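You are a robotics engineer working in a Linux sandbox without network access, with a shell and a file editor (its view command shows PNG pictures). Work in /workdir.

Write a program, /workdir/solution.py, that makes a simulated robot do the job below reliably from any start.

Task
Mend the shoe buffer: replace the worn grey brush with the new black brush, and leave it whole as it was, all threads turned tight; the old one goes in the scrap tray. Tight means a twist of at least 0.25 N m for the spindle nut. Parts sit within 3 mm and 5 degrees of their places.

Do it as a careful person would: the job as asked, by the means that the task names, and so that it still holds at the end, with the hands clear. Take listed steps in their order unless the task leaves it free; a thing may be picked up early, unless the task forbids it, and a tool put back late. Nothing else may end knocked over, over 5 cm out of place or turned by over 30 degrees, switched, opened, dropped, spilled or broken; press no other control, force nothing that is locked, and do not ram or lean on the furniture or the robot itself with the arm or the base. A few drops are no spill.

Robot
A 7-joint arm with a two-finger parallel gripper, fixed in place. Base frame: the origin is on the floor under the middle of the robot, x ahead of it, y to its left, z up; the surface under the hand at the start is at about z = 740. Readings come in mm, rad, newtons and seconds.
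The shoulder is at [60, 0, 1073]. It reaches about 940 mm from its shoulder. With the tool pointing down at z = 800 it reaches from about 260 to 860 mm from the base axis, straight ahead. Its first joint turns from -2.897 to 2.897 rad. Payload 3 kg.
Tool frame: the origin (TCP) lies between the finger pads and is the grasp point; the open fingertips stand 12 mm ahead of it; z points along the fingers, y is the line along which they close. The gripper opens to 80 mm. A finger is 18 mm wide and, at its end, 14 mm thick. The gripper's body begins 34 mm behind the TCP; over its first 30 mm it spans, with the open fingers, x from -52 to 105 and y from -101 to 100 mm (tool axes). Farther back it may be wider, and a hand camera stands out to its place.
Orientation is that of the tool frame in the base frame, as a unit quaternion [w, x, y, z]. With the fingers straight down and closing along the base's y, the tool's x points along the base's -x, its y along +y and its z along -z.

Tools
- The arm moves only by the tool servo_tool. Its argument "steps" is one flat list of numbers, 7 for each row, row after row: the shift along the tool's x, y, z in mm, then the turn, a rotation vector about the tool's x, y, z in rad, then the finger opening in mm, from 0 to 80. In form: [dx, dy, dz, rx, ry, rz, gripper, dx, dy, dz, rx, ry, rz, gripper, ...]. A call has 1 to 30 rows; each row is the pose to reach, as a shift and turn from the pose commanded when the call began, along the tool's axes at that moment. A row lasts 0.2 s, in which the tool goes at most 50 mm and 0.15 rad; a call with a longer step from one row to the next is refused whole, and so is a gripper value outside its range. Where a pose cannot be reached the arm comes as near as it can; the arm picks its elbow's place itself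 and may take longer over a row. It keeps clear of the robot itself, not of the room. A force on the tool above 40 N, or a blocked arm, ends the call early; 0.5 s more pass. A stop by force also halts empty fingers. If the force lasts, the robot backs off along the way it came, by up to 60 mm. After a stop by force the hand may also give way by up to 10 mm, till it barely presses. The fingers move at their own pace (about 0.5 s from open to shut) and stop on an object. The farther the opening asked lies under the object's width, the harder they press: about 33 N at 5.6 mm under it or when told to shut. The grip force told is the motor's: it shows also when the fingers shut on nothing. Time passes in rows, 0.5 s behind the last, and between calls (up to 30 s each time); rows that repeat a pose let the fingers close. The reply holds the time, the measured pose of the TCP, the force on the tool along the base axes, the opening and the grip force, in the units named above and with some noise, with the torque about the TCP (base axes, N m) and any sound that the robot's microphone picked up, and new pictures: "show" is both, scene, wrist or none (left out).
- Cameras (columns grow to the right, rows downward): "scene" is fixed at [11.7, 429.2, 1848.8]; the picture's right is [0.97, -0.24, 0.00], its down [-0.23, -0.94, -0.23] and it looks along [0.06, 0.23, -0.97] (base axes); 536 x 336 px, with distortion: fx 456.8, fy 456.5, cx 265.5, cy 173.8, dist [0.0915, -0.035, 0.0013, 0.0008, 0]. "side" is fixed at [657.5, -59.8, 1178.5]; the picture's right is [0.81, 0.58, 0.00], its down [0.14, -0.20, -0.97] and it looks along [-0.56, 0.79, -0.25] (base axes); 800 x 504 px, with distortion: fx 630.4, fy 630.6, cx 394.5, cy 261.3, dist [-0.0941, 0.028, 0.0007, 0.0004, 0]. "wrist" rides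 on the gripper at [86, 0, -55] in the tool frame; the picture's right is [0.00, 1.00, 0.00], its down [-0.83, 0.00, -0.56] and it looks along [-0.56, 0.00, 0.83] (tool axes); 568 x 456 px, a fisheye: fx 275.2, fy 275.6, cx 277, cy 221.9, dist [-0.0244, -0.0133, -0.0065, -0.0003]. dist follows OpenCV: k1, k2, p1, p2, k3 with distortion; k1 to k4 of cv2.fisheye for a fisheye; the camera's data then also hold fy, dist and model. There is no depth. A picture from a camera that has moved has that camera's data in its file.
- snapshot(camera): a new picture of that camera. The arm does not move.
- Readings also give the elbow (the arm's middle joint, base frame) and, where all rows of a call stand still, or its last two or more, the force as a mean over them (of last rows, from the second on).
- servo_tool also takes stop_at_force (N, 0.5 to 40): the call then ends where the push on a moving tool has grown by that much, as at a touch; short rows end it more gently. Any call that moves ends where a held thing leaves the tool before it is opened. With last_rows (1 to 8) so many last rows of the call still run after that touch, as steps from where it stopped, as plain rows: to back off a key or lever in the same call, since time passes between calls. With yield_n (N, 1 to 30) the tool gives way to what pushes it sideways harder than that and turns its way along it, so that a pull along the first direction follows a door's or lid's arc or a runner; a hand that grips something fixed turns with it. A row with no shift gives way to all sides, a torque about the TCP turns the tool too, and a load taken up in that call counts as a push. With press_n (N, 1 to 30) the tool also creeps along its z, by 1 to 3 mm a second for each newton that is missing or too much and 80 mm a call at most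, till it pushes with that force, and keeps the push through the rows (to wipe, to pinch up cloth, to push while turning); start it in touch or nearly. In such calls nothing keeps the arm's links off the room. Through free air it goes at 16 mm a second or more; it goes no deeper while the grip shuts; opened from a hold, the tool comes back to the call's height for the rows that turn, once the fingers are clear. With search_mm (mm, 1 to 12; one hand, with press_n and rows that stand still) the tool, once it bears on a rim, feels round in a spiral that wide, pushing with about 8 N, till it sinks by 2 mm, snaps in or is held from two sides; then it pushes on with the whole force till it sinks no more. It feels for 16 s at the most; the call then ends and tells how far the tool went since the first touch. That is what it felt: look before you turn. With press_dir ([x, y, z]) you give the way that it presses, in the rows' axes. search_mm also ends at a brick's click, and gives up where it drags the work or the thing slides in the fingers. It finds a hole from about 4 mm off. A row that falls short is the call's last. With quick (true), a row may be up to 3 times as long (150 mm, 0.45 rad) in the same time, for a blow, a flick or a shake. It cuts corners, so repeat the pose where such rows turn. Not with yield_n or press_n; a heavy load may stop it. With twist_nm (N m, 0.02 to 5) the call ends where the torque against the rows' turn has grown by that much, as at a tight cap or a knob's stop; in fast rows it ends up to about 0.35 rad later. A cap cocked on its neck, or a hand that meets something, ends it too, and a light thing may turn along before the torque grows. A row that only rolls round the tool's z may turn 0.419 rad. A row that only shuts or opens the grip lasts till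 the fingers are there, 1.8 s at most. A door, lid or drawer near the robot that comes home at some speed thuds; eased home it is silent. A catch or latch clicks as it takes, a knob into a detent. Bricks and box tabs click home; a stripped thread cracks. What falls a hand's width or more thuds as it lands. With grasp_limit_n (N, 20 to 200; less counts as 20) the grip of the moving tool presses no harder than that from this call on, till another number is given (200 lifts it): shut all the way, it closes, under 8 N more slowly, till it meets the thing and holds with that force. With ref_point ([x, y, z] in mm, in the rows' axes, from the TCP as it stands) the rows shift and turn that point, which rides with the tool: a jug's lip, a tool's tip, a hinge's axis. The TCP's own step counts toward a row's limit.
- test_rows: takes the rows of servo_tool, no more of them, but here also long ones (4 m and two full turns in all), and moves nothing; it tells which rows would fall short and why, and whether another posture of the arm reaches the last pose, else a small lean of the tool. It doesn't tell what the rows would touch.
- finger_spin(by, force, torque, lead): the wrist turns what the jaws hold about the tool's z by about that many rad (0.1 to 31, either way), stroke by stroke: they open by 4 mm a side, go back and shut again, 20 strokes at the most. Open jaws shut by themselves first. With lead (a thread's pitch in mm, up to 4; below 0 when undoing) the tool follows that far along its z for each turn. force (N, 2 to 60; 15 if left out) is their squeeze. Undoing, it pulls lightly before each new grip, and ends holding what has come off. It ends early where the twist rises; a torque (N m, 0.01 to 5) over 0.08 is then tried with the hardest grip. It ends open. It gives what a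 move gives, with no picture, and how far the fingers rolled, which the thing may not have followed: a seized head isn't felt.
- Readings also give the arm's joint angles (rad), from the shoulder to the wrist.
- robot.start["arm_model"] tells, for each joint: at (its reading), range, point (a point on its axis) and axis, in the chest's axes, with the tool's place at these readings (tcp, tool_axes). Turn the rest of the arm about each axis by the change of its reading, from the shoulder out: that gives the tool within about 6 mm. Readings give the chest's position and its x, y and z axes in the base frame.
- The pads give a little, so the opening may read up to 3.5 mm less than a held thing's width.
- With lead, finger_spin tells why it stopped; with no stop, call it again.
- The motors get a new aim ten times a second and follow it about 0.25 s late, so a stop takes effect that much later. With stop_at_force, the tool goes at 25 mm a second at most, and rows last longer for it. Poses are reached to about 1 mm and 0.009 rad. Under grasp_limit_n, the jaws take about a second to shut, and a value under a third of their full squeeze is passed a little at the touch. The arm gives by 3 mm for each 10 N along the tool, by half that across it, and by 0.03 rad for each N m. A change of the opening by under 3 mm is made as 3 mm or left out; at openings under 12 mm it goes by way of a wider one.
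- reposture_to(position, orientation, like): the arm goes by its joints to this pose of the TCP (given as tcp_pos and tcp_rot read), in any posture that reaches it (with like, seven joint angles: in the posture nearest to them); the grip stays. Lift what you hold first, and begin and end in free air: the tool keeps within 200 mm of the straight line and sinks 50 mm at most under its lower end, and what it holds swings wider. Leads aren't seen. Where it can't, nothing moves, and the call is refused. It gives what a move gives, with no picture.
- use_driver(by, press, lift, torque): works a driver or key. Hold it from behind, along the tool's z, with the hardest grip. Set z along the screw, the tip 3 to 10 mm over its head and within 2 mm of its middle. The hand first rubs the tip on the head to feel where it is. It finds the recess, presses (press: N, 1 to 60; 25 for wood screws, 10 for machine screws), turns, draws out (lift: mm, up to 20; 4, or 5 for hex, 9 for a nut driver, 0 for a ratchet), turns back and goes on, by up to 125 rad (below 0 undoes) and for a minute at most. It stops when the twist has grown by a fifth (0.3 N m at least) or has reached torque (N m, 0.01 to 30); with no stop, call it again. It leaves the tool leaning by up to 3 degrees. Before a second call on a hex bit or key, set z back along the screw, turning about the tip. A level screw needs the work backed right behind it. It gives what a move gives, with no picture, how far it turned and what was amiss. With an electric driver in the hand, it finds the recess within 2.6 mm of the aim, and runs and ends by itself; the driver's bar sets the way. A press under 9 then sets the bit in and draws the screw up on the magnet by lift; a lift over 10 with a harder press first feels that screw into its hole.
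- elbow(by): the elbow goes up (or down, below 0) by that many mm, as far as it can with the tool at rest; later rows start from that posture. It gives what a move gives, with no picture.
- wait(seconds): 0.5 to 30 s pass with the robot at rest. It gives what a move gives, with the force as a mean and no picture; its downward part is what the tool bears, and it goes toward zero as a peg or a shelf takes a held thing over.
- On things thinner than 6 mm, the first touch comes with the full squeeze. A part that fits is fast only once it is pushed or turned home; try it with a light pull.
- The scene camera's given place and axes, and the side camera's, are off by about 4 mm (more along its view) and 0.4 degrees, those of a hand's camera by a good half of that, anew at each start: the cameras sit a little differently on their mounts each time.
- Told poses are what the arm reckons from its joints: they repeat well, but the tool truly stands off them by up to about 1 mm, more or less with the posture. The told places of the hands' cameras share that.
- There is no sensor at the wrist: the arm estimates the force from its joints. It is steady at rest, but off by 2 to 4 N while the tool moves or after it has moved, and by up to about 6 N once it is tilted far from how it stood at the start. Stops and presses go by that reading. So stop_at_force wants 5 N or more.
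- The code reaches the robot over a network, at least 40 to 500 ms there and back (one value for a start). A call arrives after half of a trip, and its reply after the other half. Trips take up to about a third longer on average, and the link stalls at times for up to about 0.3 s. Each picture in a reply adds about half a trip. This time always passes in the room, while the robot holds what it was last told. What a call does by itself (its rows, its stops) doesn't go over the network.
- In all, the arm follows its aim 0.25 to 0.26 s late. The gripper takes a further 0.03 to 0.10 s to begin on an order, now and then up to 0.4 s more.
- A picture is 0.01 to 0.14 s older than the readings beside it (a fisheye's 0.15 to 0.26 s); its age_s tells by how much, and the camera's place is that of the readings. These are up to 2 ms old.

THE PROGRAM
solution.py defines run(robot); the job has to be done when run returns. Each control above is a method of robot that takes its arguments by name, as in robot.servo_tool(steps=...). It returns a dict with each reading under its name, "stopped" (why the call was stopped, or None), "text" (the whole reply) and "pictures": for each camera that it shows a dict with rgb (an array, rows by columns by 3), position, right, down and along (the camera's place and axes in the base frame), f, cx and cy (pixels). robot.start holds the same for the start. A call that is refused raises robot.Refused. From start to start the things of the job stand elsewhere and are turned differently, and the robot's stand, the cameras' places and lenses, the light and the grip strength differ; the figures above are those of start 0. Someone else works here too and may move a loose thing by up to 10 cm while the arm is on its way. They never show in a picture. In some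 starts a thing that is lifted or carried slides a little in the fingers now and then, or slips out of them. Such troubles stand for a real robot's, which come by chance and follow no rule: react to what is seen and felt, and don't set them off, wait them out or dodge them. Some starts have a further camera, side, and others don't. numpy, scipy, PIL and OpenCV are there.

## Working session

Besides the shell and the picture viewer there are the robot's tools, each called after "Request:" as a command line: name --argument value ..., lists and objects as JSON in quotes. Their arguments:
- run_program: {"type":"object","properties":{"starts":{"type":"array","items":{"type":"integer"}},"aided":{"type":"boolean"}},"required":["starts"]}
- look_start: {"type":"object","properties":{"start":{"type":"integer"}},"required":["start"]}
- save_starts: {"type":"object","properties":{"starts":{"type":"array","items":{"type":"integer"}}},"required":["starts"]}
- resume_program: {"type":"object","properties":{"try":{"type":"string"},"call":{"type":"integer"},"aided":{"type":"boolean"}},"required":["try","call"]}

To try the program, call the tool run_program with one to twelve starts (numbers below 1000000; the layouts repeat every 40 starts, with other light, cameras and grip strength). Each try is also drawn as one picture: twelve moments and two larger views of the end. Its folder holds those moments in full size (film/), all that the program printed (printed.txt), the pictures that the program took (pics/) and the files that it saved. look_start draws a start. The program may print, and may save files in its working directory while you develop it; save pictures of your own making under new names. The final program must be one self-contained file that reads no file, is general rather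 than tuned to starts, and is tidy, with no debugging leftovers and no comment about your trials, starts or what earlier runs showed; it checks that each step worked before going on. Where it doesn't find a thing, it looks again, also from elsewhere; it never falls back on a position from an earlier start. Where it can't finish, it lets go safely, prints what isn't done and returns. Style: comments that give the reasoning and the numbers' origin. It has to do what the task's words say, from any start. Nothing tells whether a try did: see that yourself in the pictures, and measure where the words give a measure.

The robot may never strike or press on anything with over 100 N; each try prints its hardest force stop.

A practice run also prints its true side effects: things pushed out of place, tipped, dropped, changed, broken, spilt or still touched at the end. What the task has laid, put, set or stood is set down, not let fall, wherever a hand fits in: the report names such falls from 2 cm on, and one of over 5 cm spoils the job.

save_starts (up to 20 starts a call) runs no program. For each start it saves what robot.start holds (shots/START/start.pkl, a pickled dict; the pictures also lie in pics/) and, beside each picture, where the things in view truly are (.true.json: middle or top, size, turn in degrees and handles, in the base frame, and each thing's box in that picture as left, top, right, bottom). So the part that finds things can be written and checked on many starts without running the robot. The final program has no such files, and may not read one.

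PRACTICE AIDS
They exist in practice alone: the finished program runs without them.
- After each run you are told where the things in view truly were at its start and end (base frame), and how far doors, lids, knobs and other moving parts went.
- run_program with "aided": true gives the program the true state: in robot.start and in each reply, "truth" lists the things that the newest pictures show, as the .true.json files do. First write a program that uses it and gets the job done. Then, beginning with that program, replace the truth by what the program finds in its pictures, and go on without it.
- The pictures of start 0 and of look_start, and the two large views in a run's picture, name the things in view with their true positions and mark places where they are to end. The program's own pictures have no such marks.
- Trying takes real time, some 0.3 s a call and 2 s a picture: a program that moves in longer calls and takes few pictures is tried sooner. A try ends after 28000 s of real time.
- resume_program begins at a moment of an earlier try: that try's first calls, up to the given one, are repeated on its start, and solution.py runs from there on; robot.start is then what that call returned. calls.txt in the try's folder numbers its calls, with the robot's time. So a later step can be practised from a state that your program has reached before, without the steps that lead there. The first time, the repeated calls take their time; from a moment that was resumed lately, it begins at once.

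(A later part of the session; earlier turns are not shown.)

View /workdir/view/m.png

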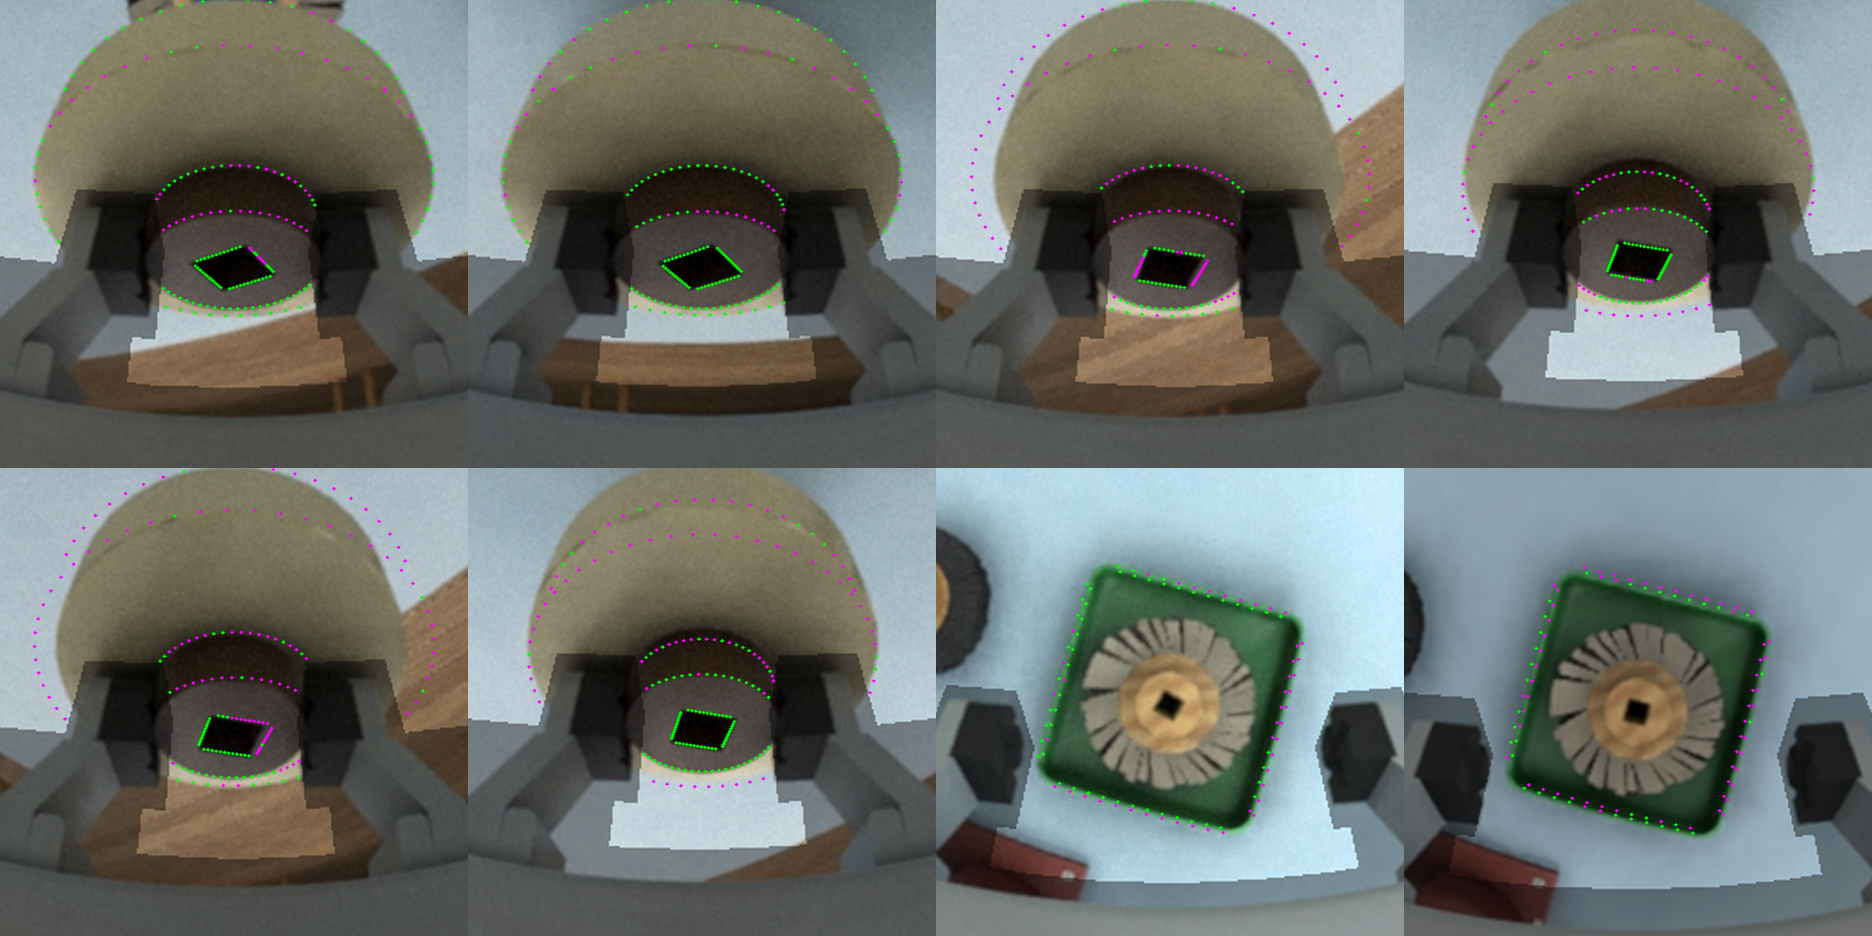

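```bash
cd /workdir; wc -l src/*.py; cat src/a_shapes.py src/b_vision.py
```

```text
  163 src/a_shapes.py
  184 src/b_vision.py
  190 src/c_things.py
  256 src/d_arm.py
  456 src/e_job.py
 1249 total
"""Mends the shoe buffer: takes the stack off its spindle, scraps the worn brush, builds the stack up again.

Lengths are in mm and angles in rad. A pose is a 4 x 4 matrix in the base frame unless its name says otherwise.
A thing's own frame lies in the middle of its foot, with z up.
"""
from copy import copy
from dataclasses import dataclass, replace
from itertools import chain

import cv2
import numpy as np
from numpy.linalg import inv, norm
from scipy.optimize import least_squares
from scipy.spatial.transform import Rotation

TABLE = 740.0
QUARTER = np.pi / 2
UP = np.array([0.0, 0.0, 1.0])


class Setback(Exception):
    """A step went wrong, but may be tried again."""


class Stuck(Exception):
    """The job cannot be finished."""


# ---------------------------------------------------------------- poses

def frame(place=(0, 0, 0), turn=(0, 0, 0)):
    """A pose from a place and a rotation vector, or a stack of poses from stacks of them."""
    place, turn = np.broadcast_arrays(np.array(place, float), np.array(turn, float))
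    pose = np.tile(np.eye(4), place.shape[:-1] + (1, 1))
    pose[..., :3, :3] = Rotation.from_rotvec(turn.copy()).as_matrix()
    pose[..., :3, 3] = place
    return pose


def turn_of(pose):
    return Rotation.from_matrix(pose[..., :3, :3]).as_rotvec()


def standing(xy, z, yaw=0.0):
    return frame((xy[0], xy[1], z), (0, 0, yaw))


def at_height(pose, z):
    return frame((0, 0, z - pose[2, 3])) @ pose


def apply(pose, points):
    """Points through one pose, or through a stack of poses."""
    return points @ np.swapaxes(pose[..., :3, :3], -1, -2) + pose[..., None, :3, 3]


def yaw_of(pose):
    return np.arctan2(pose[1, 0] - pose[0, 1], pose[0, 0] + pose[1, 1])


def lean_of(pose):
    return np.arccos(np.clip(pose[2, 2], -1, 1))


def wrap(angle, period=2 * np.pi):
    return (angle + period / 2) % period - period / 2


def grid(*axes):
    return np.stack(np.meshgrid(*axes, indexing='ij'), -1).reshape(-1, len(axes)).astype(float)


def span(half, step):
    return np.arange(-half, half + step / 2, step)


# ---------------------------------------------------------------- shapes

@dataclass(frozen=True)
class Solid:
    """An upright cylinder (half: its radius) or box (half: its two half widths) from low to high."""
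    half: tuple
    low: float
    high: float
    rims: str = ''      # the rims that show as clean edges in a picture: 't'op, 'b'ottom

    def distance(self, points):
        if len(self.half) == 1:
            out = np.hypot(points[..., 0], points[..., 1]) - self.half[0]
        else:
            beyond = np.abs(points[..., :2]) - self.half
            out = norm(np.maximum(beyond, 0), axis=-1) + np.minimum(beyond.max(-1), 0)
        over = np.maximum(points[..., 2] - self.high, self.low - points[..., 2])
        return np.hypot(np.maximum(out, 0), np.maximum(over, 0)) + np.minimum(np.maximum(out, over), 0)

    def hides(self, points, eye, skin=0.15):
        """Whether the solid, less a thin skin so that its own rims stay visible, is between points and eye."""
        ray = eye - points + 1e-9
        ends = [(np.array([[self.low + skin], [self.high - skin]]) - points[:, 2]) / ray[:, 2]]
        sides = np.array([[-1], [1]])
        if len(self.half) == 1:
            a, b = (ray[:, :2] ** 2).sum(1), (ray[:, :2] * points[:, :2]).sum(1)
            c = (points[:, :2] ** 2).sum(1) - (self.half[0] - skin) ** 2
            ends.append((sides * np.sqrt(np.maximum(b * b - a * c, 0)) - b) / a)
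        else:
            ends += [(sides * (self.half[k] - skin) - points[:, k]) / ray[:, k] for k in (0, 1)]
        ends = np.sort(ends, axis=1)
        return np.maximum(ends[:, 0].max(0), 0) < np.minimum(ends[:, 1].min(0), 1)


def loop(half, z):
    """Points round a level circle or rectangle, and the direction of the line at each."""
    if len(half) == 1:
        angle = np.linspace(0, 2 * np.pi, 64 if half[0] > 10 else 24, endpoint=False)
        along = np.c_[-np.sin(angle), np.cos(angle)]
        flat = half[0] * np.c_[np.cos(angle), np.sin(angle)]
    else:
        out = np.repeat([[1, 0], [0, 1], [-1, 0], [0, -1]], 12, axis=0)
        along = np.c_[-out[:, 1], out[:, 0]]
        # The corners are left out: they are rounded or blurred.
        flat = (out + along * np.tile(np.linspace(-0.78, 0.78, 12), 4)[:, None]) * half
    return np.c_[flat, np.full(len(flat), z)], np.c_[along, np.zeros(len(flat))]


@dataclass(eq=False)
class Thing:
    name: str
    solids: tuple
    rings: tuple = ()       # its look from above: (colour, inner radius, outer radius, height)
    hole: tuple = ()        # half size of the opening in its top
    seat: float = 0.0       # height of its foot over the table when it is on the spindle
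    ledge: float = 0.0      # height over its foot from which up the fingers may take it
    tilt: float = 0.0       # lean of a hand that can take it along the spindle
    pose: np.ndarray = None
    place: str = 'table'    # or 'spindle', 'tray', 'hand', 'lost'

    @property
    def xy(self):
        return self.pose[:2, 3]

    @property
    def height(self):
        return np.ceil(max(solid.high for solid in self.solids))

    @property
    def radius(self):
        return max(norm(solid.half) for solid in self.solids)

    def outline(self, eye):
        """The points of its edges that are seen from the eye (in its frame), and the edges' directions."""
        loops = [loop(solid.half, solid.high if rim == 't' else solid.low)
                 for solid in self.solids for rim in solid.rims]
        if self.hole:
            loops.append(loop(self.hole, self.height))
        points, along = (np.concatenate(part) for part in zip(*loops))
        seen = ~np.any([solid.hides(points, eye) for solid in self.solids], axis=0)
        return points[seen], along[seen]

    def distance(self, points):
        local = apply(inv(self.pose), points)
        return np.min([solid.distance(local) for solid in self.solids], axis=0)


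# ---------------------------------------------------------------- pictures

# Colours as ranges of log G, log R/G and log B/G, each less the table's in the same picture: that takes
# out exposure and colour cast. The brightness ranges are wide since the hand shades what it comes near.
COLOURS = {
    'table': ((-0.9, 0.45), (-0.07, 0.06), (-0.06, 0.07)),
    'yellow': ((-1.1, 0.5), (0.05, 0.6), (-3.0, -0.65)),
    'cream': ((-0.7, 0.5), (0.07, 0.3), (-0.5, -0.13)),
    'steel': ((-0.9, 0.5), (0.06, 0.25), (-0.25, -0.04)),
    'brown': ((-2.2, -0.4), (0.25, 1.0), (-0.6, -0.03)),
    'blue': ((-2.0, -0.2), (-1.5, -0.25), (0.22, 1.2)),
    'orange': ((-1.4, 0.1), (0.25, 0.75), (-1.0, -0.28)),
    'black': ((-3.0, -0.95), (-0.1, 0.35), (-0.3, 0.15)),
    'grey': ((-1.3, -0.05), (0.1, 0.35), (-0.35, -0.06)),
    'red': ((-2.2, -0.5), (0.5, 1.5), (-0.25, 0.2)),
    'green': ((-1.2, 0.3), (-1.5, -0.25), (-1.2, -0.28)),
}
COLOUR_BLUR = np.array([0.08, 0.015, 0.015])


def camera_pose(shot):
    pose = np.eye(4)
    pose[:3] = np.c_[shot['right'], shot['down'], shot['along'], shot['position']]
    return pose


def sample(image, pixels):
    flat = pixels.reshape(-1, pixels.shape[-2], 2).astype(np.float32)
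    values = cv2.remap(image, flat, None, cv2.INTER_LINEAR, borderMode=cv2.BORDER_CONSTANT)
    return values.reshape(pixels.shape[:-1] + image.shape[2:])


class Picture:
    def __init__(self, shot, mount=np.eye(4), tool=None, opening=80.0):
        """mount: how the camera truly sits in its told frame. tool: the hand's pose, for a wrist picture."""
        self.lens, self.tool = shot, tool
        self.pose = camera_pose(shot) @ mount
        self.rgb = cv2.GaussianBlur(shot['rgb'].astype(np.float32), (0, 0), 0.6)
        self.usable = np.ones(self.rgb.shape[:2], np.float32)
        if tool is not None:
            self._mask_hand(opening)
        self.tint = None

    def remounted(self, change):
        other = copy(self)
        other.pose = self.pose @ change
        return other

    def _mask_hand(self, opening):
        """Leaves out the fisheye's dark corners, the gripper's body and the fingers."""
        rows, columns = np.indices(self.usable.shape)
        self.usable[np.hypot(columns - self.lens['cx'], rows - self.lens['cy']) > 1.01 * self.lens['f']] = 0
        body = self.project(apply(self.tool, grid([23], span(130, 10), [-33])))
        shapes = [np.r_[body, body[::-1] + (0, 500)]]
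        for side in (-1, 1):
            for box in (grid((-10, 10), side * (opening / 2 + np.array([-0.5, 16])), (-10, 13)),
                        grid((-13, 13), side * (opening / 2 + np.array([5, 30])), (-36, -8))):
                shapes.append(cv2.convexHull(self.project(apply(self.tool, box)).astype(np.float32)))
        for shape in shapes:
            cv2.fillPoly(self.usable, [shape.round().astype(np.int32)], 0)

    def pixels(self, points):
        """Pixels of points that are given in the camera's frame."""
        k = self.lens['dist']
        x, y, z = np.moveaxis(points, -1, 0)
        if self.lens['model'] == 'fisheye':
            off = np.hypot(x, y) + 1e-9
            angle = np.arctan2(off, z)
            scale = angle * np.polyval([*k[3::-1], 1], np.minimum(angle, 1.3) ** 2) / off
            u, v = x * scale, y * scale
        else:
            x, y = x / np.maximum(z, 1), y / np.maximum(z, 1)
            r2 = np.minimum(x * x + y * y, 1)
            scale = np.polyval([k[4], k[1], k[0], 1], r2)
            u = x * scale + 2 * k[2] * x * y + k[3] * (r2 + 2 * x * x)
            v = y * scale + k[2] * (r2 + 2 * y * y) + 2 * k[3] * x * y
        return np.stack([self.lens['f'] * u + self.lens['cx'], self.lens['fy'] * v + self.lens['cy']], -1)

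    def project(self, points):
        return self.pixels(apply(inv(self.pose), points))

    def likeness(self, colour):
        """For each pixel, 0 to 1: how well it has that colour."""
        if self.tint is None:
            level = np.log(self.rgb + 8)
            tint = level - level[..., 1:2]
            tint[..., 1], tint[..., 0] = tint[..., 0], level[..., 1]
            # The table is the largest pale blue area: take the bluer half of the bright, pale pixels.
            pale = tint[(self.usable > 0) & (tint[..., 0] > 4.6) & (np.abs(tint[..., 1:]).max(-1) < 0.35)]
            blueness = pale[:, 2] - pale[:, 1]
            self.tint = tint - np.median(pale[blueness > np.percentile(blueness, 85) - 0.08], axis=0)
        low, high = np.array(COLOURS[colour]).T
        inside = np.minimum(self.tint - low, high - self.tint) / COLOUR_BLUR
        return np.clip(0.5 + inside / 4, 0, 1).prod(-1).astype(np.float32) * self.usable

    def normals(self, in_camera, points, along):
        """Pixels of outline points, and the unit vectors across the outline there."""
        at = self.pixels(apply(in_camera, points))
        step = self.pixels(apply(in_camera, points + along)) - at
        return at, step[..., ::-1] * (1, -1) / (norm(step, axis=-1, keepdims=True) + 1e-9)

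    def contrast(self, at, across):
        """0 to 1: how clear a step in colour lies across these pixels. A step of 10 % counts half."""
        one, other = sample(self.rgb, at + across), sample(self.rgb, at - across)
        step = norm(one - other, axis=-1) / (norm(one + other, axis=-1) / 2 + 30)
        return step / (step + 0.1) * (sample(self.usable, at) > 0.99)

    def edges(self, in_camera, thing, reach):
        """Pairs the thing's outline with the nearest clear edges within reach (pixels)."""
        points, along = thing.outline(inv(in_camera)[:3, 3])
        at, across = self.normals(in_camera, points, along)
        offsets = span(reach + 1, 0.5)
        line = at[:, None] + offsets[:, None] * across[:, None]
        aside = across[:, None, ::-1] * (1, -1)
        profile = sum(sample(self.rgb, line + k * aside) for k in (-1, 0, 1))
        slope = norm(profile[:, 2:] - profile[:, :-2], axis=-1)
        before, here, after = slope[:, :-2], slope[:, 1:-1], slope[:, 2:]
        merit = here * (here >= before) * (here > after) * np.exp(-(offsets[2:-2] / reach) ** 2)
        best = (np.arange(len(at)), merit.argmax(1))
        peak = 0.25 * (before - after)[best] / np.minimum((before - 2 * here + after)[best], -1e-6)
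        found = at + (offsets[2:-2][best[1]] + np.clip(peak, -0.5, 0.5))[:, None] * across
        usable = sample(self.usable, at[None])[0] > 0.99
        weight = self.contrast(found[None], across[None])[0] * (merit[best] > 0)
        return points[usable], found[usable], across[usable], weight[usable]


def align(pictures, thing, views_of, spread, reaches=(4, 3, 2, 1.5, 1.5)):
    """Fits numbers so that the thing's outline lies on the pictures' edges.

    views_of(numbers) gives the thing's pose in each camera's frame; spread is how far each number is
    expected to be from zero. Returns the numbers and the share of the outline that lies on an edge.
    """
    spread = np.array(spread, float)
    numbers = np.zeros(len(spread))
    for reach in reaches:
        pairs = [picture.edges(pose, thing, reach) for picture, pose in zip(pictures, views_of(numbers))]
        weight = np.concatenate([pair[3] for pair in pairs])

        def misses(values):
            return np.concatenate([((picture.pixels(apply(pose, points)) - found) * across).sum(1)
                                   for picture, pose, (points, found, across, _)
                                   in zip(pictures, views_of(values), pairs)])

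        for _ in range(3):
            miss = misses(numbers)
            slopes = np.array([misses(numbers + step) - miss for step in np.diag(spread * 1e-3)]).T * 1e3
            trust = weight / (1 + (miss / (0.3 * reach)) ** 2)      # far pairs are likely other edges
            numbers -= spread * np.linalg.solve(slopes.T * trust @ slopes + np.eye(len(spread)),
                                                slopes.T * trust @ miss + numbers / spread)
    on_edge = (np.abs(misses(numbers)) < 1.0) & (weight > 0.3)
    return numbers, on_edge.sum() / max(len(on_edge), 40)


def merits(pictures, thing, poses):
    """For poses so near each other that the same edges show: how well the outline lies on the pictures' edges."""
    merit = 0
    for picture in pictures:
        in_camera = inv(picture.pose) @ poses
        outline = thing.outline(inv(in_camera[len(poses) // 2])[:3, 3])
        merit = merit + picture.contrast(*picture.normals(in_camera, *outline)).sum(1)
    return merit


def best_pose(pictures, thing, poses):
    return poses[merits(pictures, thing, poses).argmax()]


def best_yaw(pictures, thing, pose, period=QUARTER):
    poses = pose @ frame(turn=np.outer(span(period / 2, 0.025), UP))
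    merit = [merits(pictures, thing, near) for near in np.array_split(poses, len(poses) // 5)]
    return poses[np.concatenate(merit).argmax()]


def fit(picture, thing, pose, spread):
    """Refines a pose; spread is for the shifts along and the turns about the thing's own axes."""
    top = frame((0, 0, thing.height))

    def moved(numbers):
        return pose @ top @ frame(numbers[:3], numbers[3:]) @ inv(top)

    numbers, share = align([picture], thing, lambda numbers: [inv(picture.pose) @ moved(numbers)], spread)
    return moved(numbers), share
```

```bash
cd /workdir; cat src/c_things.py
```

```text
# ---------------------------------------------------------------- the things
# Sizes were measured in wrist pictures. A rim's size is that of the edge that shows, which lies
# a few tenths inside the part's rounded rim.

SQUARE_HOLE = (6.2, 6.2)    # on a square spindle of 12 mm: room for about 2 degrees either way
SQUARE_TOP = 153.0          # over the table: where the square ends and the threaded stud begins
STUD_TOP = 172.0
TRAY_FLOOR = 4.0
PITCH = 1.25                # the stud is M8
TILT = np.pi / 4
GRIPS = (22, 50)            # the grips are 31 to 45 wide and the disc's gives by 6; the bare spindle has 17 at most

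BASE = (Solid((69.6, 54.7), 0, 5, 't'), Solid((47,), 5, 50), Solid((11,), 50, STUD_TOP))
WHOLE_BUFFER = Thing(
    'buffer',
    BASE[:2] + (Solid((50,), 62, 86), Solid((43.9,), 116.2, 133.4, 'tb'), Solid((18,), 134, 146),
                Solid((22.7,), 146, 156), Solid((18.3,), 156, 173.7, 't')),
    (('yellow', 6, 16, 170), ('cream', 29, 41, 132), ('red', 48, 62, 5)), hole=(4.35,))


def make_brush(name, colour):
    """The bristles are ragged, so only the wooden hub and its flange serve as edges."""
    return Thing(name, (Solid((50,), 0, 22), Solid((27.9,), 22, 23.8, 't'), Solid((17.8,), 24, 37.7, 't')),
                 (('orange', 10, 25, 29), (colour, 34, 45, 22)), SQUARE_HOLE,
                 seat=62, ledge=24, tilt=TILT)


def make_stack():
    """The parts above the brush, from the top down.

    An upright hand meets the stud with its body before it reaches the spacer or the brush, so these
    two need a leaning hand.
    """
    return (Thing('spindle nut', (Solid((18.3,), 4.2, 17.7, 'tb'),), (('yellow', 6, 16, 11),), (4.35,),
                  seat=156, ledge=0.5),
            Thing('clamp plate', (Solid((22.9,), 0.3, 9.5, 'tb'),), (('steel', 10, 20, 10),), SQUARE_HOLE,
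                  seat=146),
            Thing('polishing disc', (Solid((43.9,), 0.2, 17.4, 'tb'), Solid((17.8,), 18, 29.5, 'tb')),
                  (('brown', 0, 16, 26), ('cream', 27, 41, 16)), SQUARE_HOLE, seat=116, ledge=18),
            Thing('spindle spacer', (Solid((15.8,), 0.2, 15.6, 'tb'),), (('blue', 8, 15, 11),), SQUARE_HOLE,
                  seat=100, tilt=TILT))


def make_tray():
    return Thing('scrap tray', (Solid((67.3, 64.8), 0, 24, 't'),), (('green', 52, 63, 12),), (64.5, 62))


# ---------------------------------------------------------------- finding them

def sightings(picture, thing, centre, half, floor=TABLE, ground='table'):
    """The three places within half of centre that best have the thing's colours: (score 0 to 1, xy).

    ground is the colour that must lie around it; that tells the parts from their pictures on the leaflet.
    """
    step = 3.0
    rings = thing.rings + (((ground, thing.radius + 8, thing.radius + 18, 0),) if ground else ())
    kernel = span(step * np.ceil(max(ring[2] for ring in rings) / step), step)
    radius = np.hypot(kernel[:, None], kernel)
    offsets = span(half + kernel[-1], step)
    cells = centre + grid(offsets, offsets).reshape(len(offsets), -1, 2)
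    score = 1.0
    for colour, inner, outer, height in rings:
        ring = ((radius >= inner) & (radius <= outer)).astype(np.float32)
        pixels = picture.project(np.dstack([cells, np.full(cells.shape[:2], floor + height)]))
        alike, seen = (cv2.filter2D(sample(layer, pixels), -1, ring / ring.sum())
                       for layer in (picture.likeness(colour), picture.usable))
        score = score * np.maximum(alike, 0) / np.maximum(seen, 0.6)
    score = score ** (1 / len(rings)) * (np.abs(cells - centre).max(-1) <= half)
    found = []
    for _ in range(3):
        peak = np.unravel_index(score.argmax(), score.shape)
        found.append((score[peak], cells[peak]))
        score[norm(cells - cells[peak], axis=-1) < 40] = 0
    return found


def has_left(picture, thing):
    """Whether the picture shows bare table in a good part of the place where the thing stood."""
    _, inner, outer, height = thing.rings[-1]
    ring = apply(thing.pose, loop(((inner + outer) / 2,), height)[0])
    return sample(picture.likeness('table'), picture.project(ring)).mean() > 0.25


def shifted(pose, half, step):
    return frame(grid(span(half, step), span(half, step), [0])) @ pose


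def locate(picture, thing, centre, half, floor=TABLE, ground='table'):
    """The pose of a thing that stands on the floor given, within half of centre, or None."""
    for score, xy in sightings(picture, thing, centre, half, floor, ground):
        if score < 0.45:
            break
        # Colours place it to about 10 mm; the outline does the rest.
        pose = standing(xy, floor)
        for reach, step in ((0, 1), (12, 1.5), (3, 0.75)):
            pose = best_yaw([picture], thing, best_pose([picture], thing, shifted(pose, reach, step)), np.pi)
        pose, share = fit(picture, thing, pose, (2, 2, 0.5, 0.003, 0.003, 0.1))
        if share > 0.5:
            return pose
    return None


def locate_on_spindle(picture, thing, spindle, height=None):
    """The pose of a part that is on the spindle, or None.

    Unless its height over the table is given, all from its seat up are tried. That needs the slanting
    view of an upright hand; a leaning hand looks straight down and can't tell heights apart.
    """
    rims = replace(thing, hole=())      # the spindle hides the hole
    heights = np.arange(thing.seat - 2, STUD_TOP + 2, 0.75) if height is None else [height]
    pose = best_pose([picture], rims, np.concatenate([shifted(frame(z * UP) @ spindle, 1, 1) for z in heights]))
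    pose, share = fit(picture, rims, pose, (0.3, 0.3, 1 if height is None else 0.1, 0.002, 0.002, 0.001))
    colour = sightings(picture, thing, pose[:2, 3], 3, pose[2, 3], None)[0][0]
    return pose if share > 0.55 and colour > 0.2 else None


def locate_held(picture, thing, expected):
    """The pose of the part in the fingers, or None.

    The pads keep it between them, so it can only have slid along them, swung about the line between
    them, or rolled about its own axis.
    """
    tool = picture.tool
    fits = []
    for shift, swing, lean in ((3, 0.0, 0.002), (12, 0.45, 0.03)):
        slides = grid(span(shift, 1), span(2, 1), span(shift, 1), [0], span(swing, 0.075), [0])
        slides = slides[(slides[:, 1] == 0) | (swing == 0)]
        pose = best_pose([picture], thing, tool @ frame(slides[:, :3], slides[:, 3:]) @ inv(tool) @ expected)
        fits.append(fit(picture, thing, best_yaw([picture], thing, pose), (2, 2, 1, lean, lean, 0.1)))
    # The wide search has more ways to match by chance, so it must be clearly better.
    pose, share = fits[1] if fits[1][1] > fits[0][1] + 0.08 else fits[0]
    return pose if share > 0.5 else None


def locate_leaflet(pictures, buffer):
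    """The leaflet that stands behind the buffer, as a box whose top is its face (414 x 302 mm, 60 degrees steep)."""
    face = frame(turn=(np.radians(60), 0, 0)) @ frame((0, 151, 0))
    # Its lower part is not table; the bands before its foot and beside its lower edges are.
    across, up = np.linspace(-197, 197, 12), np.linspace(-141, -40, 4)
    inside = np.r_[grid(across, (-141, -100), [0]), grid((-197, 197), up, [0])]
    outside = np.r_[grid(across, (-161, -175), [0]), grid((-217, 217), up, [0])]
    pose = buffer @ frame((0, 180, 0))
    for x, y, yaw in ((span(400, 20), span(120, 10), span(0.6, 0.075)),
                      (span(20, 4), span(12, 3), span(0.075, 0.015))):
        steps = grid(x, y, [0], [0], [0], yaw)
        poses = pose @ frame(steps[:, :3], steps[:, 3:])
        merit = 0
        for picture in pictures:
            table = picture.likeness('table')
            one, other = (picture.project(apply(poses @ face, points)) for points in (inside, outside))
            merit = merit + (sample(picture.usable - table, one) * sample(table, other)).mean(1)
        pose = poses[merit.argmax()]
    # 8 mm more all round allow for the error of this fit.
    return Thing('leaflet', (Solid((215, 159), -150, 8),), pose=pose @ face)


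def bare_spots(pictures, centre):
    """Places round the centre where some picture shows nothing but table within 75 mm."""
    spots = centre + grid(span(480, 30), span(480, 30))
    patch = np.concatenate([loop((radius,), TABLE)[0][::4] for radius in (25, 50, 75)])
    points = patch + np.c_[spots, np.zeros(len(spots))][:, None]
    bare = np.max([sample(picture.likeness('table'), picture.project(points)) for picture in pictures], axis=0)
    return spots[bare.min(1) > 0.5]


def calibrate(pictures, buffer):
    """Fits the buffer's pose and the wrist camera's true mount to pictures taken round the buffer.

    The told mount is off by up to 6 mm, and the holes leave a tenth of that. As the hand turns over the
    spindle, an error of the mount goes round with it and one of the buffer's place does not.
    Returns both poses and the share of the outline that then lies on edges.
    """
    # A first guess: where the round parts seem to be in each picture alone, split into the two errors.
    stack = Thing('stack', WHOLE_BUFFER.solids[1:], hole=WHOLE_BUFFER.hole)
    cube = frame(grid(span(12, 1.5), span(12, 1.5), span(9, 1.5))) @ buffer
    seeming = np.concatenate([(best_pose([picture], stack, cube) - buffer)[:3, 3] for picture in pictures])
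    effect = np.concatenate([np.c_[np.eye(3, 2), -picture.pose[:3, :3]] for picture in pictures])
    errors = least_squares(lambda errors: effect @ errors - seeming, np.zeros(5), loss='soft_l1').x
    buffer, mount = frame((*errors[:2], 0)) @ buffer, frame(errors[2:])
    for reaches in ((5, 4, 3, 2), (3, 2, 1.5, 1.5)):
        views = [picture.remounted(mount) for picture in pictures]
        buffer = best_yaw(views, WHOLE_BUFFER, buffer, np.pi)

        def views_of(numbers):
            return [inv(view.pose @ frame(numbers[4:7], numbers[7:])) @ buffer @ frame(numbers[:3], numbers[3] * UP)
                    for view in views]

        found, share = align(views, WHOLE_BUFFER, views_of, (3, 3, 1, 0.03, 3, 3, 3, 0.006, 0.006, 0.006), reaches)
        buffer, mount = buffer @ frame(found[:3], found[3] * UP), mount @ frame(found[4:7], found[7:])
    return buffer, mount, share
```

```bash
cd /workdir; cat src/d_arm.py
```

```text
# ---------------------------------------------------------------- planning the arm's way

SHOULDER = np.array([60.0, 0.0])
ROBOT = (Thing('shoulder', (Solid((110,), 0, 400),), pose=standing(SHOULDER, TABLE)),
         Thing('camera mast', (Solid((35,), 0, 1100),), pose=standing((-167, 163), TABLE)))
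OPEN = 70.0                 # the fingers then pass the widest grip with 12 mm to spare on each side
TRAVEL = TABLE + 205        # grasp point of an empty hand: its fingertips pass 15 mm over the nut
CARRY = TABLE + STUD_TOP + 20   # foot of a carried part


def bearing(xy):
    """The direction from the shoulder to a place."""
    return np.arctan2(xy[1] - SHOULDER[1], xy[0] - SHOULDER[0])


def heading(azimuth):
    return np.array([np.cos(azimuth), np.sin(azimuth)])


def hand_pose(xy, z, azimuth, tilt=0.0):
    """The hand with its camera toward azimuth and its fingers leaning that way by tilt."""
    return standing(xy, z, azimuth) @ frame(turn=(0, -tilt, 0)) @ frame(turn=(np.pi, 0, 0))


def azimuth_of(hand):
    return np.arctan2(hand[..., 0, 1], -hand[..., 1, 1])


def tilt_of(hand):
    return np.arctan2(hand[2, 0], -hand[2, 2])


def grip_pose(part, azimuth, tilt):
    """The hand about the part, with the pads' lowest corner 1.5 mm over its ledge and beside its axis."""
    drop = 12 * np.cos(tilt) + 9 * np.sin(tilt)     # the pads reach 12 mm ahead and 9 mm to each side
    short = 2.5 * tilt / TILT
    return hand_pose(part.xy - short * heading(azimuth), part.pose[2, 3] + part.ledge + 1.5 + drop, azimuth, tilt)


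def blend(start, end, share, long_way=False):
    """The hand part of the way from start to end: it turns about the vertical and leans evenly."""
    turn = wrap(azimuth_of(end) - azimuth_of(start))
    if long_way:
        turn = turn - np.copysign(2 * np.pi, turn)
    turn = turn[..., None] * UP
    lean = turn_of(frame(turn=-turn) @ end @ inv(start))
    pose = frame(turn=share * turn) @ frame(turn=share * lean) @ start
    pose[..., :3, 3] = (1 - share) * start[..., :3, 3] + share * end[..., :3, 3]
    return pose


def ways(start, goal, height):
    """Two routes that go up to the height, across and down to the goal, turning one way or the other."""
    up, over = (at_height(pose, max(pose[2, 3], height)) for pose in (start, goal))
    return [[up, blend(up, over, 0.5, long_way), over, goal] for long_way in (False, True)]


def steps_between(start, end, shift, turn):
    """Poses from start to end that are no farther apart than shift and turn."""
    count = np.maximum(norm(end[..., :3, 3] - start[..., :3, 3], axis=-1) / shift,
                       norm(turn_of(inv(start) @ end), axis=-1) / turn * 1.1)
    count = max(1, int(np.ceil(count.max())))
    return [blend(start, end, (k + 1) / count) for k in range(count)]


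def hand_balls(opening):
    """Balls (x, y, z, radius in the tool frame) that cover fingers, body, motor box, camera and wrist."""
    half = opening / 2
    return np.r_[grid((-6, 6), (-half - 7, half + 7), (9, -8), [5]),
                 grid([0], (-half - 14, half + 14), [-22], [13]),
                 grid((-11, 11), span(91, 26), (-44, -85), [11]),
                 grid([-42], (-15, 15), (-54, -66), [11]),
                 [[90, 0, -65, 24], [55, 0, -80, 12], [0, -55, -120, 33]],
                 grid([0], [0], (-130, -170, -207), [52])]


class Arm:
    """Foresees the postures in which the arm follows a path. The robot takes the least joint motion."""

    def __init__(self, start):
        model, chest = start['arm_model'], np.array(start['chest position'])
        self.rest = np.array(model['at'])
        self.low, self.high = np.array(model['range'], float).T
        self.low[3] = 0.5       # the elbow's offset makes the arm longest here; straighter it gains nothing
        self.points = model['point'] + chest
        self.axes = model['axis'] / norm(model['axis'], axis=1, keepdims=True)
        self.tool = frame(model['tcp'] + chest)
        self.tool[:3, :3] = np.transpose(model['tool_axes'])

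    def links(self, joints):
        """For a stack of postures: the tool's pose, and a point on and the direction of each joint's axis."""
        pose = np.tile(np.eye(4), (len(joints), 1, 1))
        points, axes = [], []
        for point, axis, turn in zip(self.points, self.axes, (joints - self.rest).T):
            points.append(apply(pose, point[None])[:, 0])
            axes.append(pose[:, :3, :3] @ axis)
            pose = pose @ frame(point, np.outer(turn, axis)) @ frame(-point)
        return pose @ self.tool, np.stack(points, 1), np.stack(axes, 1)

    def reach(self, joints, goal):
        """Postures near those given that put the tool at the goals, and whether they do."""
        for _ in range(4):
            tool, points, axes = self.links(joints)
            # 300 mm count as 1 rad.
            miss = np.c_[(goal - tool)[:, :3, 3] / 300, turn_of(goal @ inv(tool))]
            effect = np.dstack([np.cross(axes, tool[:, None, :3, 3] - points) / 300, axes])
            step = effect @ np.linalg.solve(effect.swapaxes(1, 2) @ effect + 1e-3 * np.eye(6), miss[..., None])
            joints = np.clip(joints + np.clip(step[..., 0], -0.4, 0.4), self.low, self.high)
        return joints, norm(miss, axis=1) < 0.01

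    def slack(self, joints):
        """How far postures are from a limit. Near zero the sixth joint lines up its neighbours, which then spin."""
        return np.c_[joints - self.low, self.high - joints, 0.15 + np.abs(joints[:, 5])].min(1)

    def balls(self, joints):
        """Middles and radii of balls that cover the forearm from the elbow to the wrist."""
        _, points, axes = self.links(joints)
        elbow, wrist = points[:, 3], points[:, 5]
        middles = [elbow + share * (wrist - elbow) for share in (0, 0.25, 0.5, 0.75, 1)]
        middles += [wrist + side * 80 * axes[:, 5] for side in (-1, 1)]
        return np.stack(middles, 1), np.array([90, 90, 80, 80, 60, 50, 50])

    def costs(self, joints, routes, hand, obstacles):
        """What each route (a list of tool poses, all as long) costs; infinite where it cannot be gone.

        hand: its balls. Right over the spindle or the tray the grips are clear of them by their design,
        but by less than the balls can show.
        """
        routes = np.array(routes)
        alive = np.arange(len(routes))
        joints = np.tile(joints, (len(routes), 1))
        motion, slack, room = np.zeros(len(routes)), np.ones(len(routes)), np.full(len(routes), 30.0)
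        for leg in range(routes.shape[1] - 1):
            for tool in steps_between(routes[:, leg], routes[:, leg + 1], 60, 0.3):
                tool, before = tool[alive], joints[alive]
                after, reached = self.reach(before, tool)
                joints[alive] = after
                motion[alive] += norm(after - before, axis=1)
                # A route may begin at a joint's limit, as long as it leads away from it.
                free = np.where(self.slack(after) < self.slack(before) - 0.005, self.slack(after), 1)
                slack[alive] = np.minimum(slack[alive], free)
                middles, radii = self.balls(after)
                gap = (middles[..., 2] - radii).min(1) - TABLE
                middles = np.concatenate([middles, apply(tool, hand[:, :3])], 1)
                radii = np.r_[radii, hand[:, 3]]
                for thing in obstacles:
                    beside = norm(tool[:, :2, 3] - thing.xy, axis=1) > 8
                    gap = np.minimum(gap, np.where(beside, (thing.distance(middles) - radii).min(1), np.inf))
                room[alive] = np.minimum(room[alive], gap)
                alive = alive[reached & (free > 0.05) & (gap > 4)]
                if not len(alive):
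                    return np.full(len(routes), np.inf)
        slack = np.minimum(slack, self.slack(joints))
        cost = np.full(len(routes), np.inf)
        cost[alive] = (0.1 * motion + 6 * np.maximum(0.5 - slack, 0) + 3 * (1 - room / 30) ** 2)[alive]
        return cost


# ---------------------------------------------------------------- moving the hand

class Hand:
    """The robot's controls, in poses of the base frame."""

    def __init__(self, robot):
        self.robot = robot
        self.mount = np.eye(4)      # the wrist camera's true pose in its told frame
        self.opening = OPEN
        self.held = None            # the part in the fingers
        self.note(robot.start)

    def note(self, reply):
        """Takes over a reply's readings and returns why the call was stopped."""
        w, x, y, z = reply['tcp_rot']
        self.pose = frame(reply['tcp_pos'], Rotation.from_quat([x, y, z, w]).as_rotvec())
        self.joints = np.array(reply['joint angles'])
        self.width = reply['gripper_width']
        self.reply = reply
        if self.held and self.width < GRIPS[0]:
            part, self.held = self.held, None
            part.place = 'lost'
            raise Setback(f'the {part.name} has left the fingers')
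        return reply['stopped']

    def rows(self, poses):
        steps = inv(self.pose) @ np.array(poses)
        return np.c_[steps[:, :3, 3], turn_of(steps), np.full(len(steps), self.opening)].ravel().tolist()

    def follow(self, poses, **options):
        """Runs through poses that are a row apart. Returns why it was stopped, or None."""
        while poses:
            # The rows of a call give their turn from its start, which must stay under half a turn.
            turned = norm(turn_of(inv(self.pose) @ np.array(poses[:29])), axis=1) > 2.8
            count = turned.argmax() if turned.any() else len(turned)
            rows, poses = self.rows(poses[:count] + [poses[count - 1]]), poses[count:]
            stopped = self.note(self.robot.servo_tool(steps=rows, **options))
            if 'out of reach' in self.reply['text']:
                raise Setback('the arm fell short of a pose')
            if stopped:
                return stopped
        return None

    def travel(self, *poses, step=35):
        """Goes through free air by way of these poses."""
        rows, last = [], self.pose
        for pose in poses:
            if np.abs(pose - last).max() > 1e-3:
                rows += steps_between(last, pose, step, 0.13)
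            last = pose
        stopped = self.follow(rows)
        if stopped:
            raise Setback(stopped)

    def settle(self, pose, within):
        """A move ends up to 1 mm off its aim, by chance; it is repeated till it ends within that many mm."""
        for _ in range(5):
            miss = inv(pose) @ self.pose
            if norm((self.pose - pose)[:3, 3] * (1, 1, 0.5)) < within and norm(turn_of(miss)) < 0.015 * within:
                break
            self.travel(pose, step=15)

    def feel(self, pose, step, force):
        """Goes to the pose by step a row, unless it meets that force first. Returns whether it did."""
        return bool(self.follow(steps_between(self.pose, pose, step, 0.03), stop_at_force=force))

    def stand(self, rows=1, **options):
        return self.note(self.robot.servo_tool(steps=self.rows([self.pose] * rows), **options))

    def press_down(self, force, **options):
        self.stand(3, press_n=force, press_dir=(-self.pose[2, :3]).tolist(), **options)

    def open(self):
        self.held, self.opening = None, OPEN
        self.stand(3)

    def shut(self):
        self.opening = 0.0
        self.stand(4)

    def spin(self, **arguments):
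        stopped = self.note(self.robot.finger_spin(**arguments))
        self.opening = min(self.width, OPEN)
        return stopped or ''

    def look(self):
        """A wrist picture, taken after a row at rest since the picture is a quarter second old."""
        self.stand(show='wrist')
        return Picture(self.reply['pictures']['wrist'], self.mount, self.pose, self.width)

    def look_from_above(self):
        return Picture(self.robot.snapshot(camera='scene')['pictures']['scene'])

    def reposture(self, pose, like):
        x, y, z, w = Rotation.from_matrix(pose[:3, :3]).as_quat().tolist()
        self.note(self.robot.reposture_to(position=pose[:3, 3].tolist(), orientation=[w, x, y, z], like=like))
```

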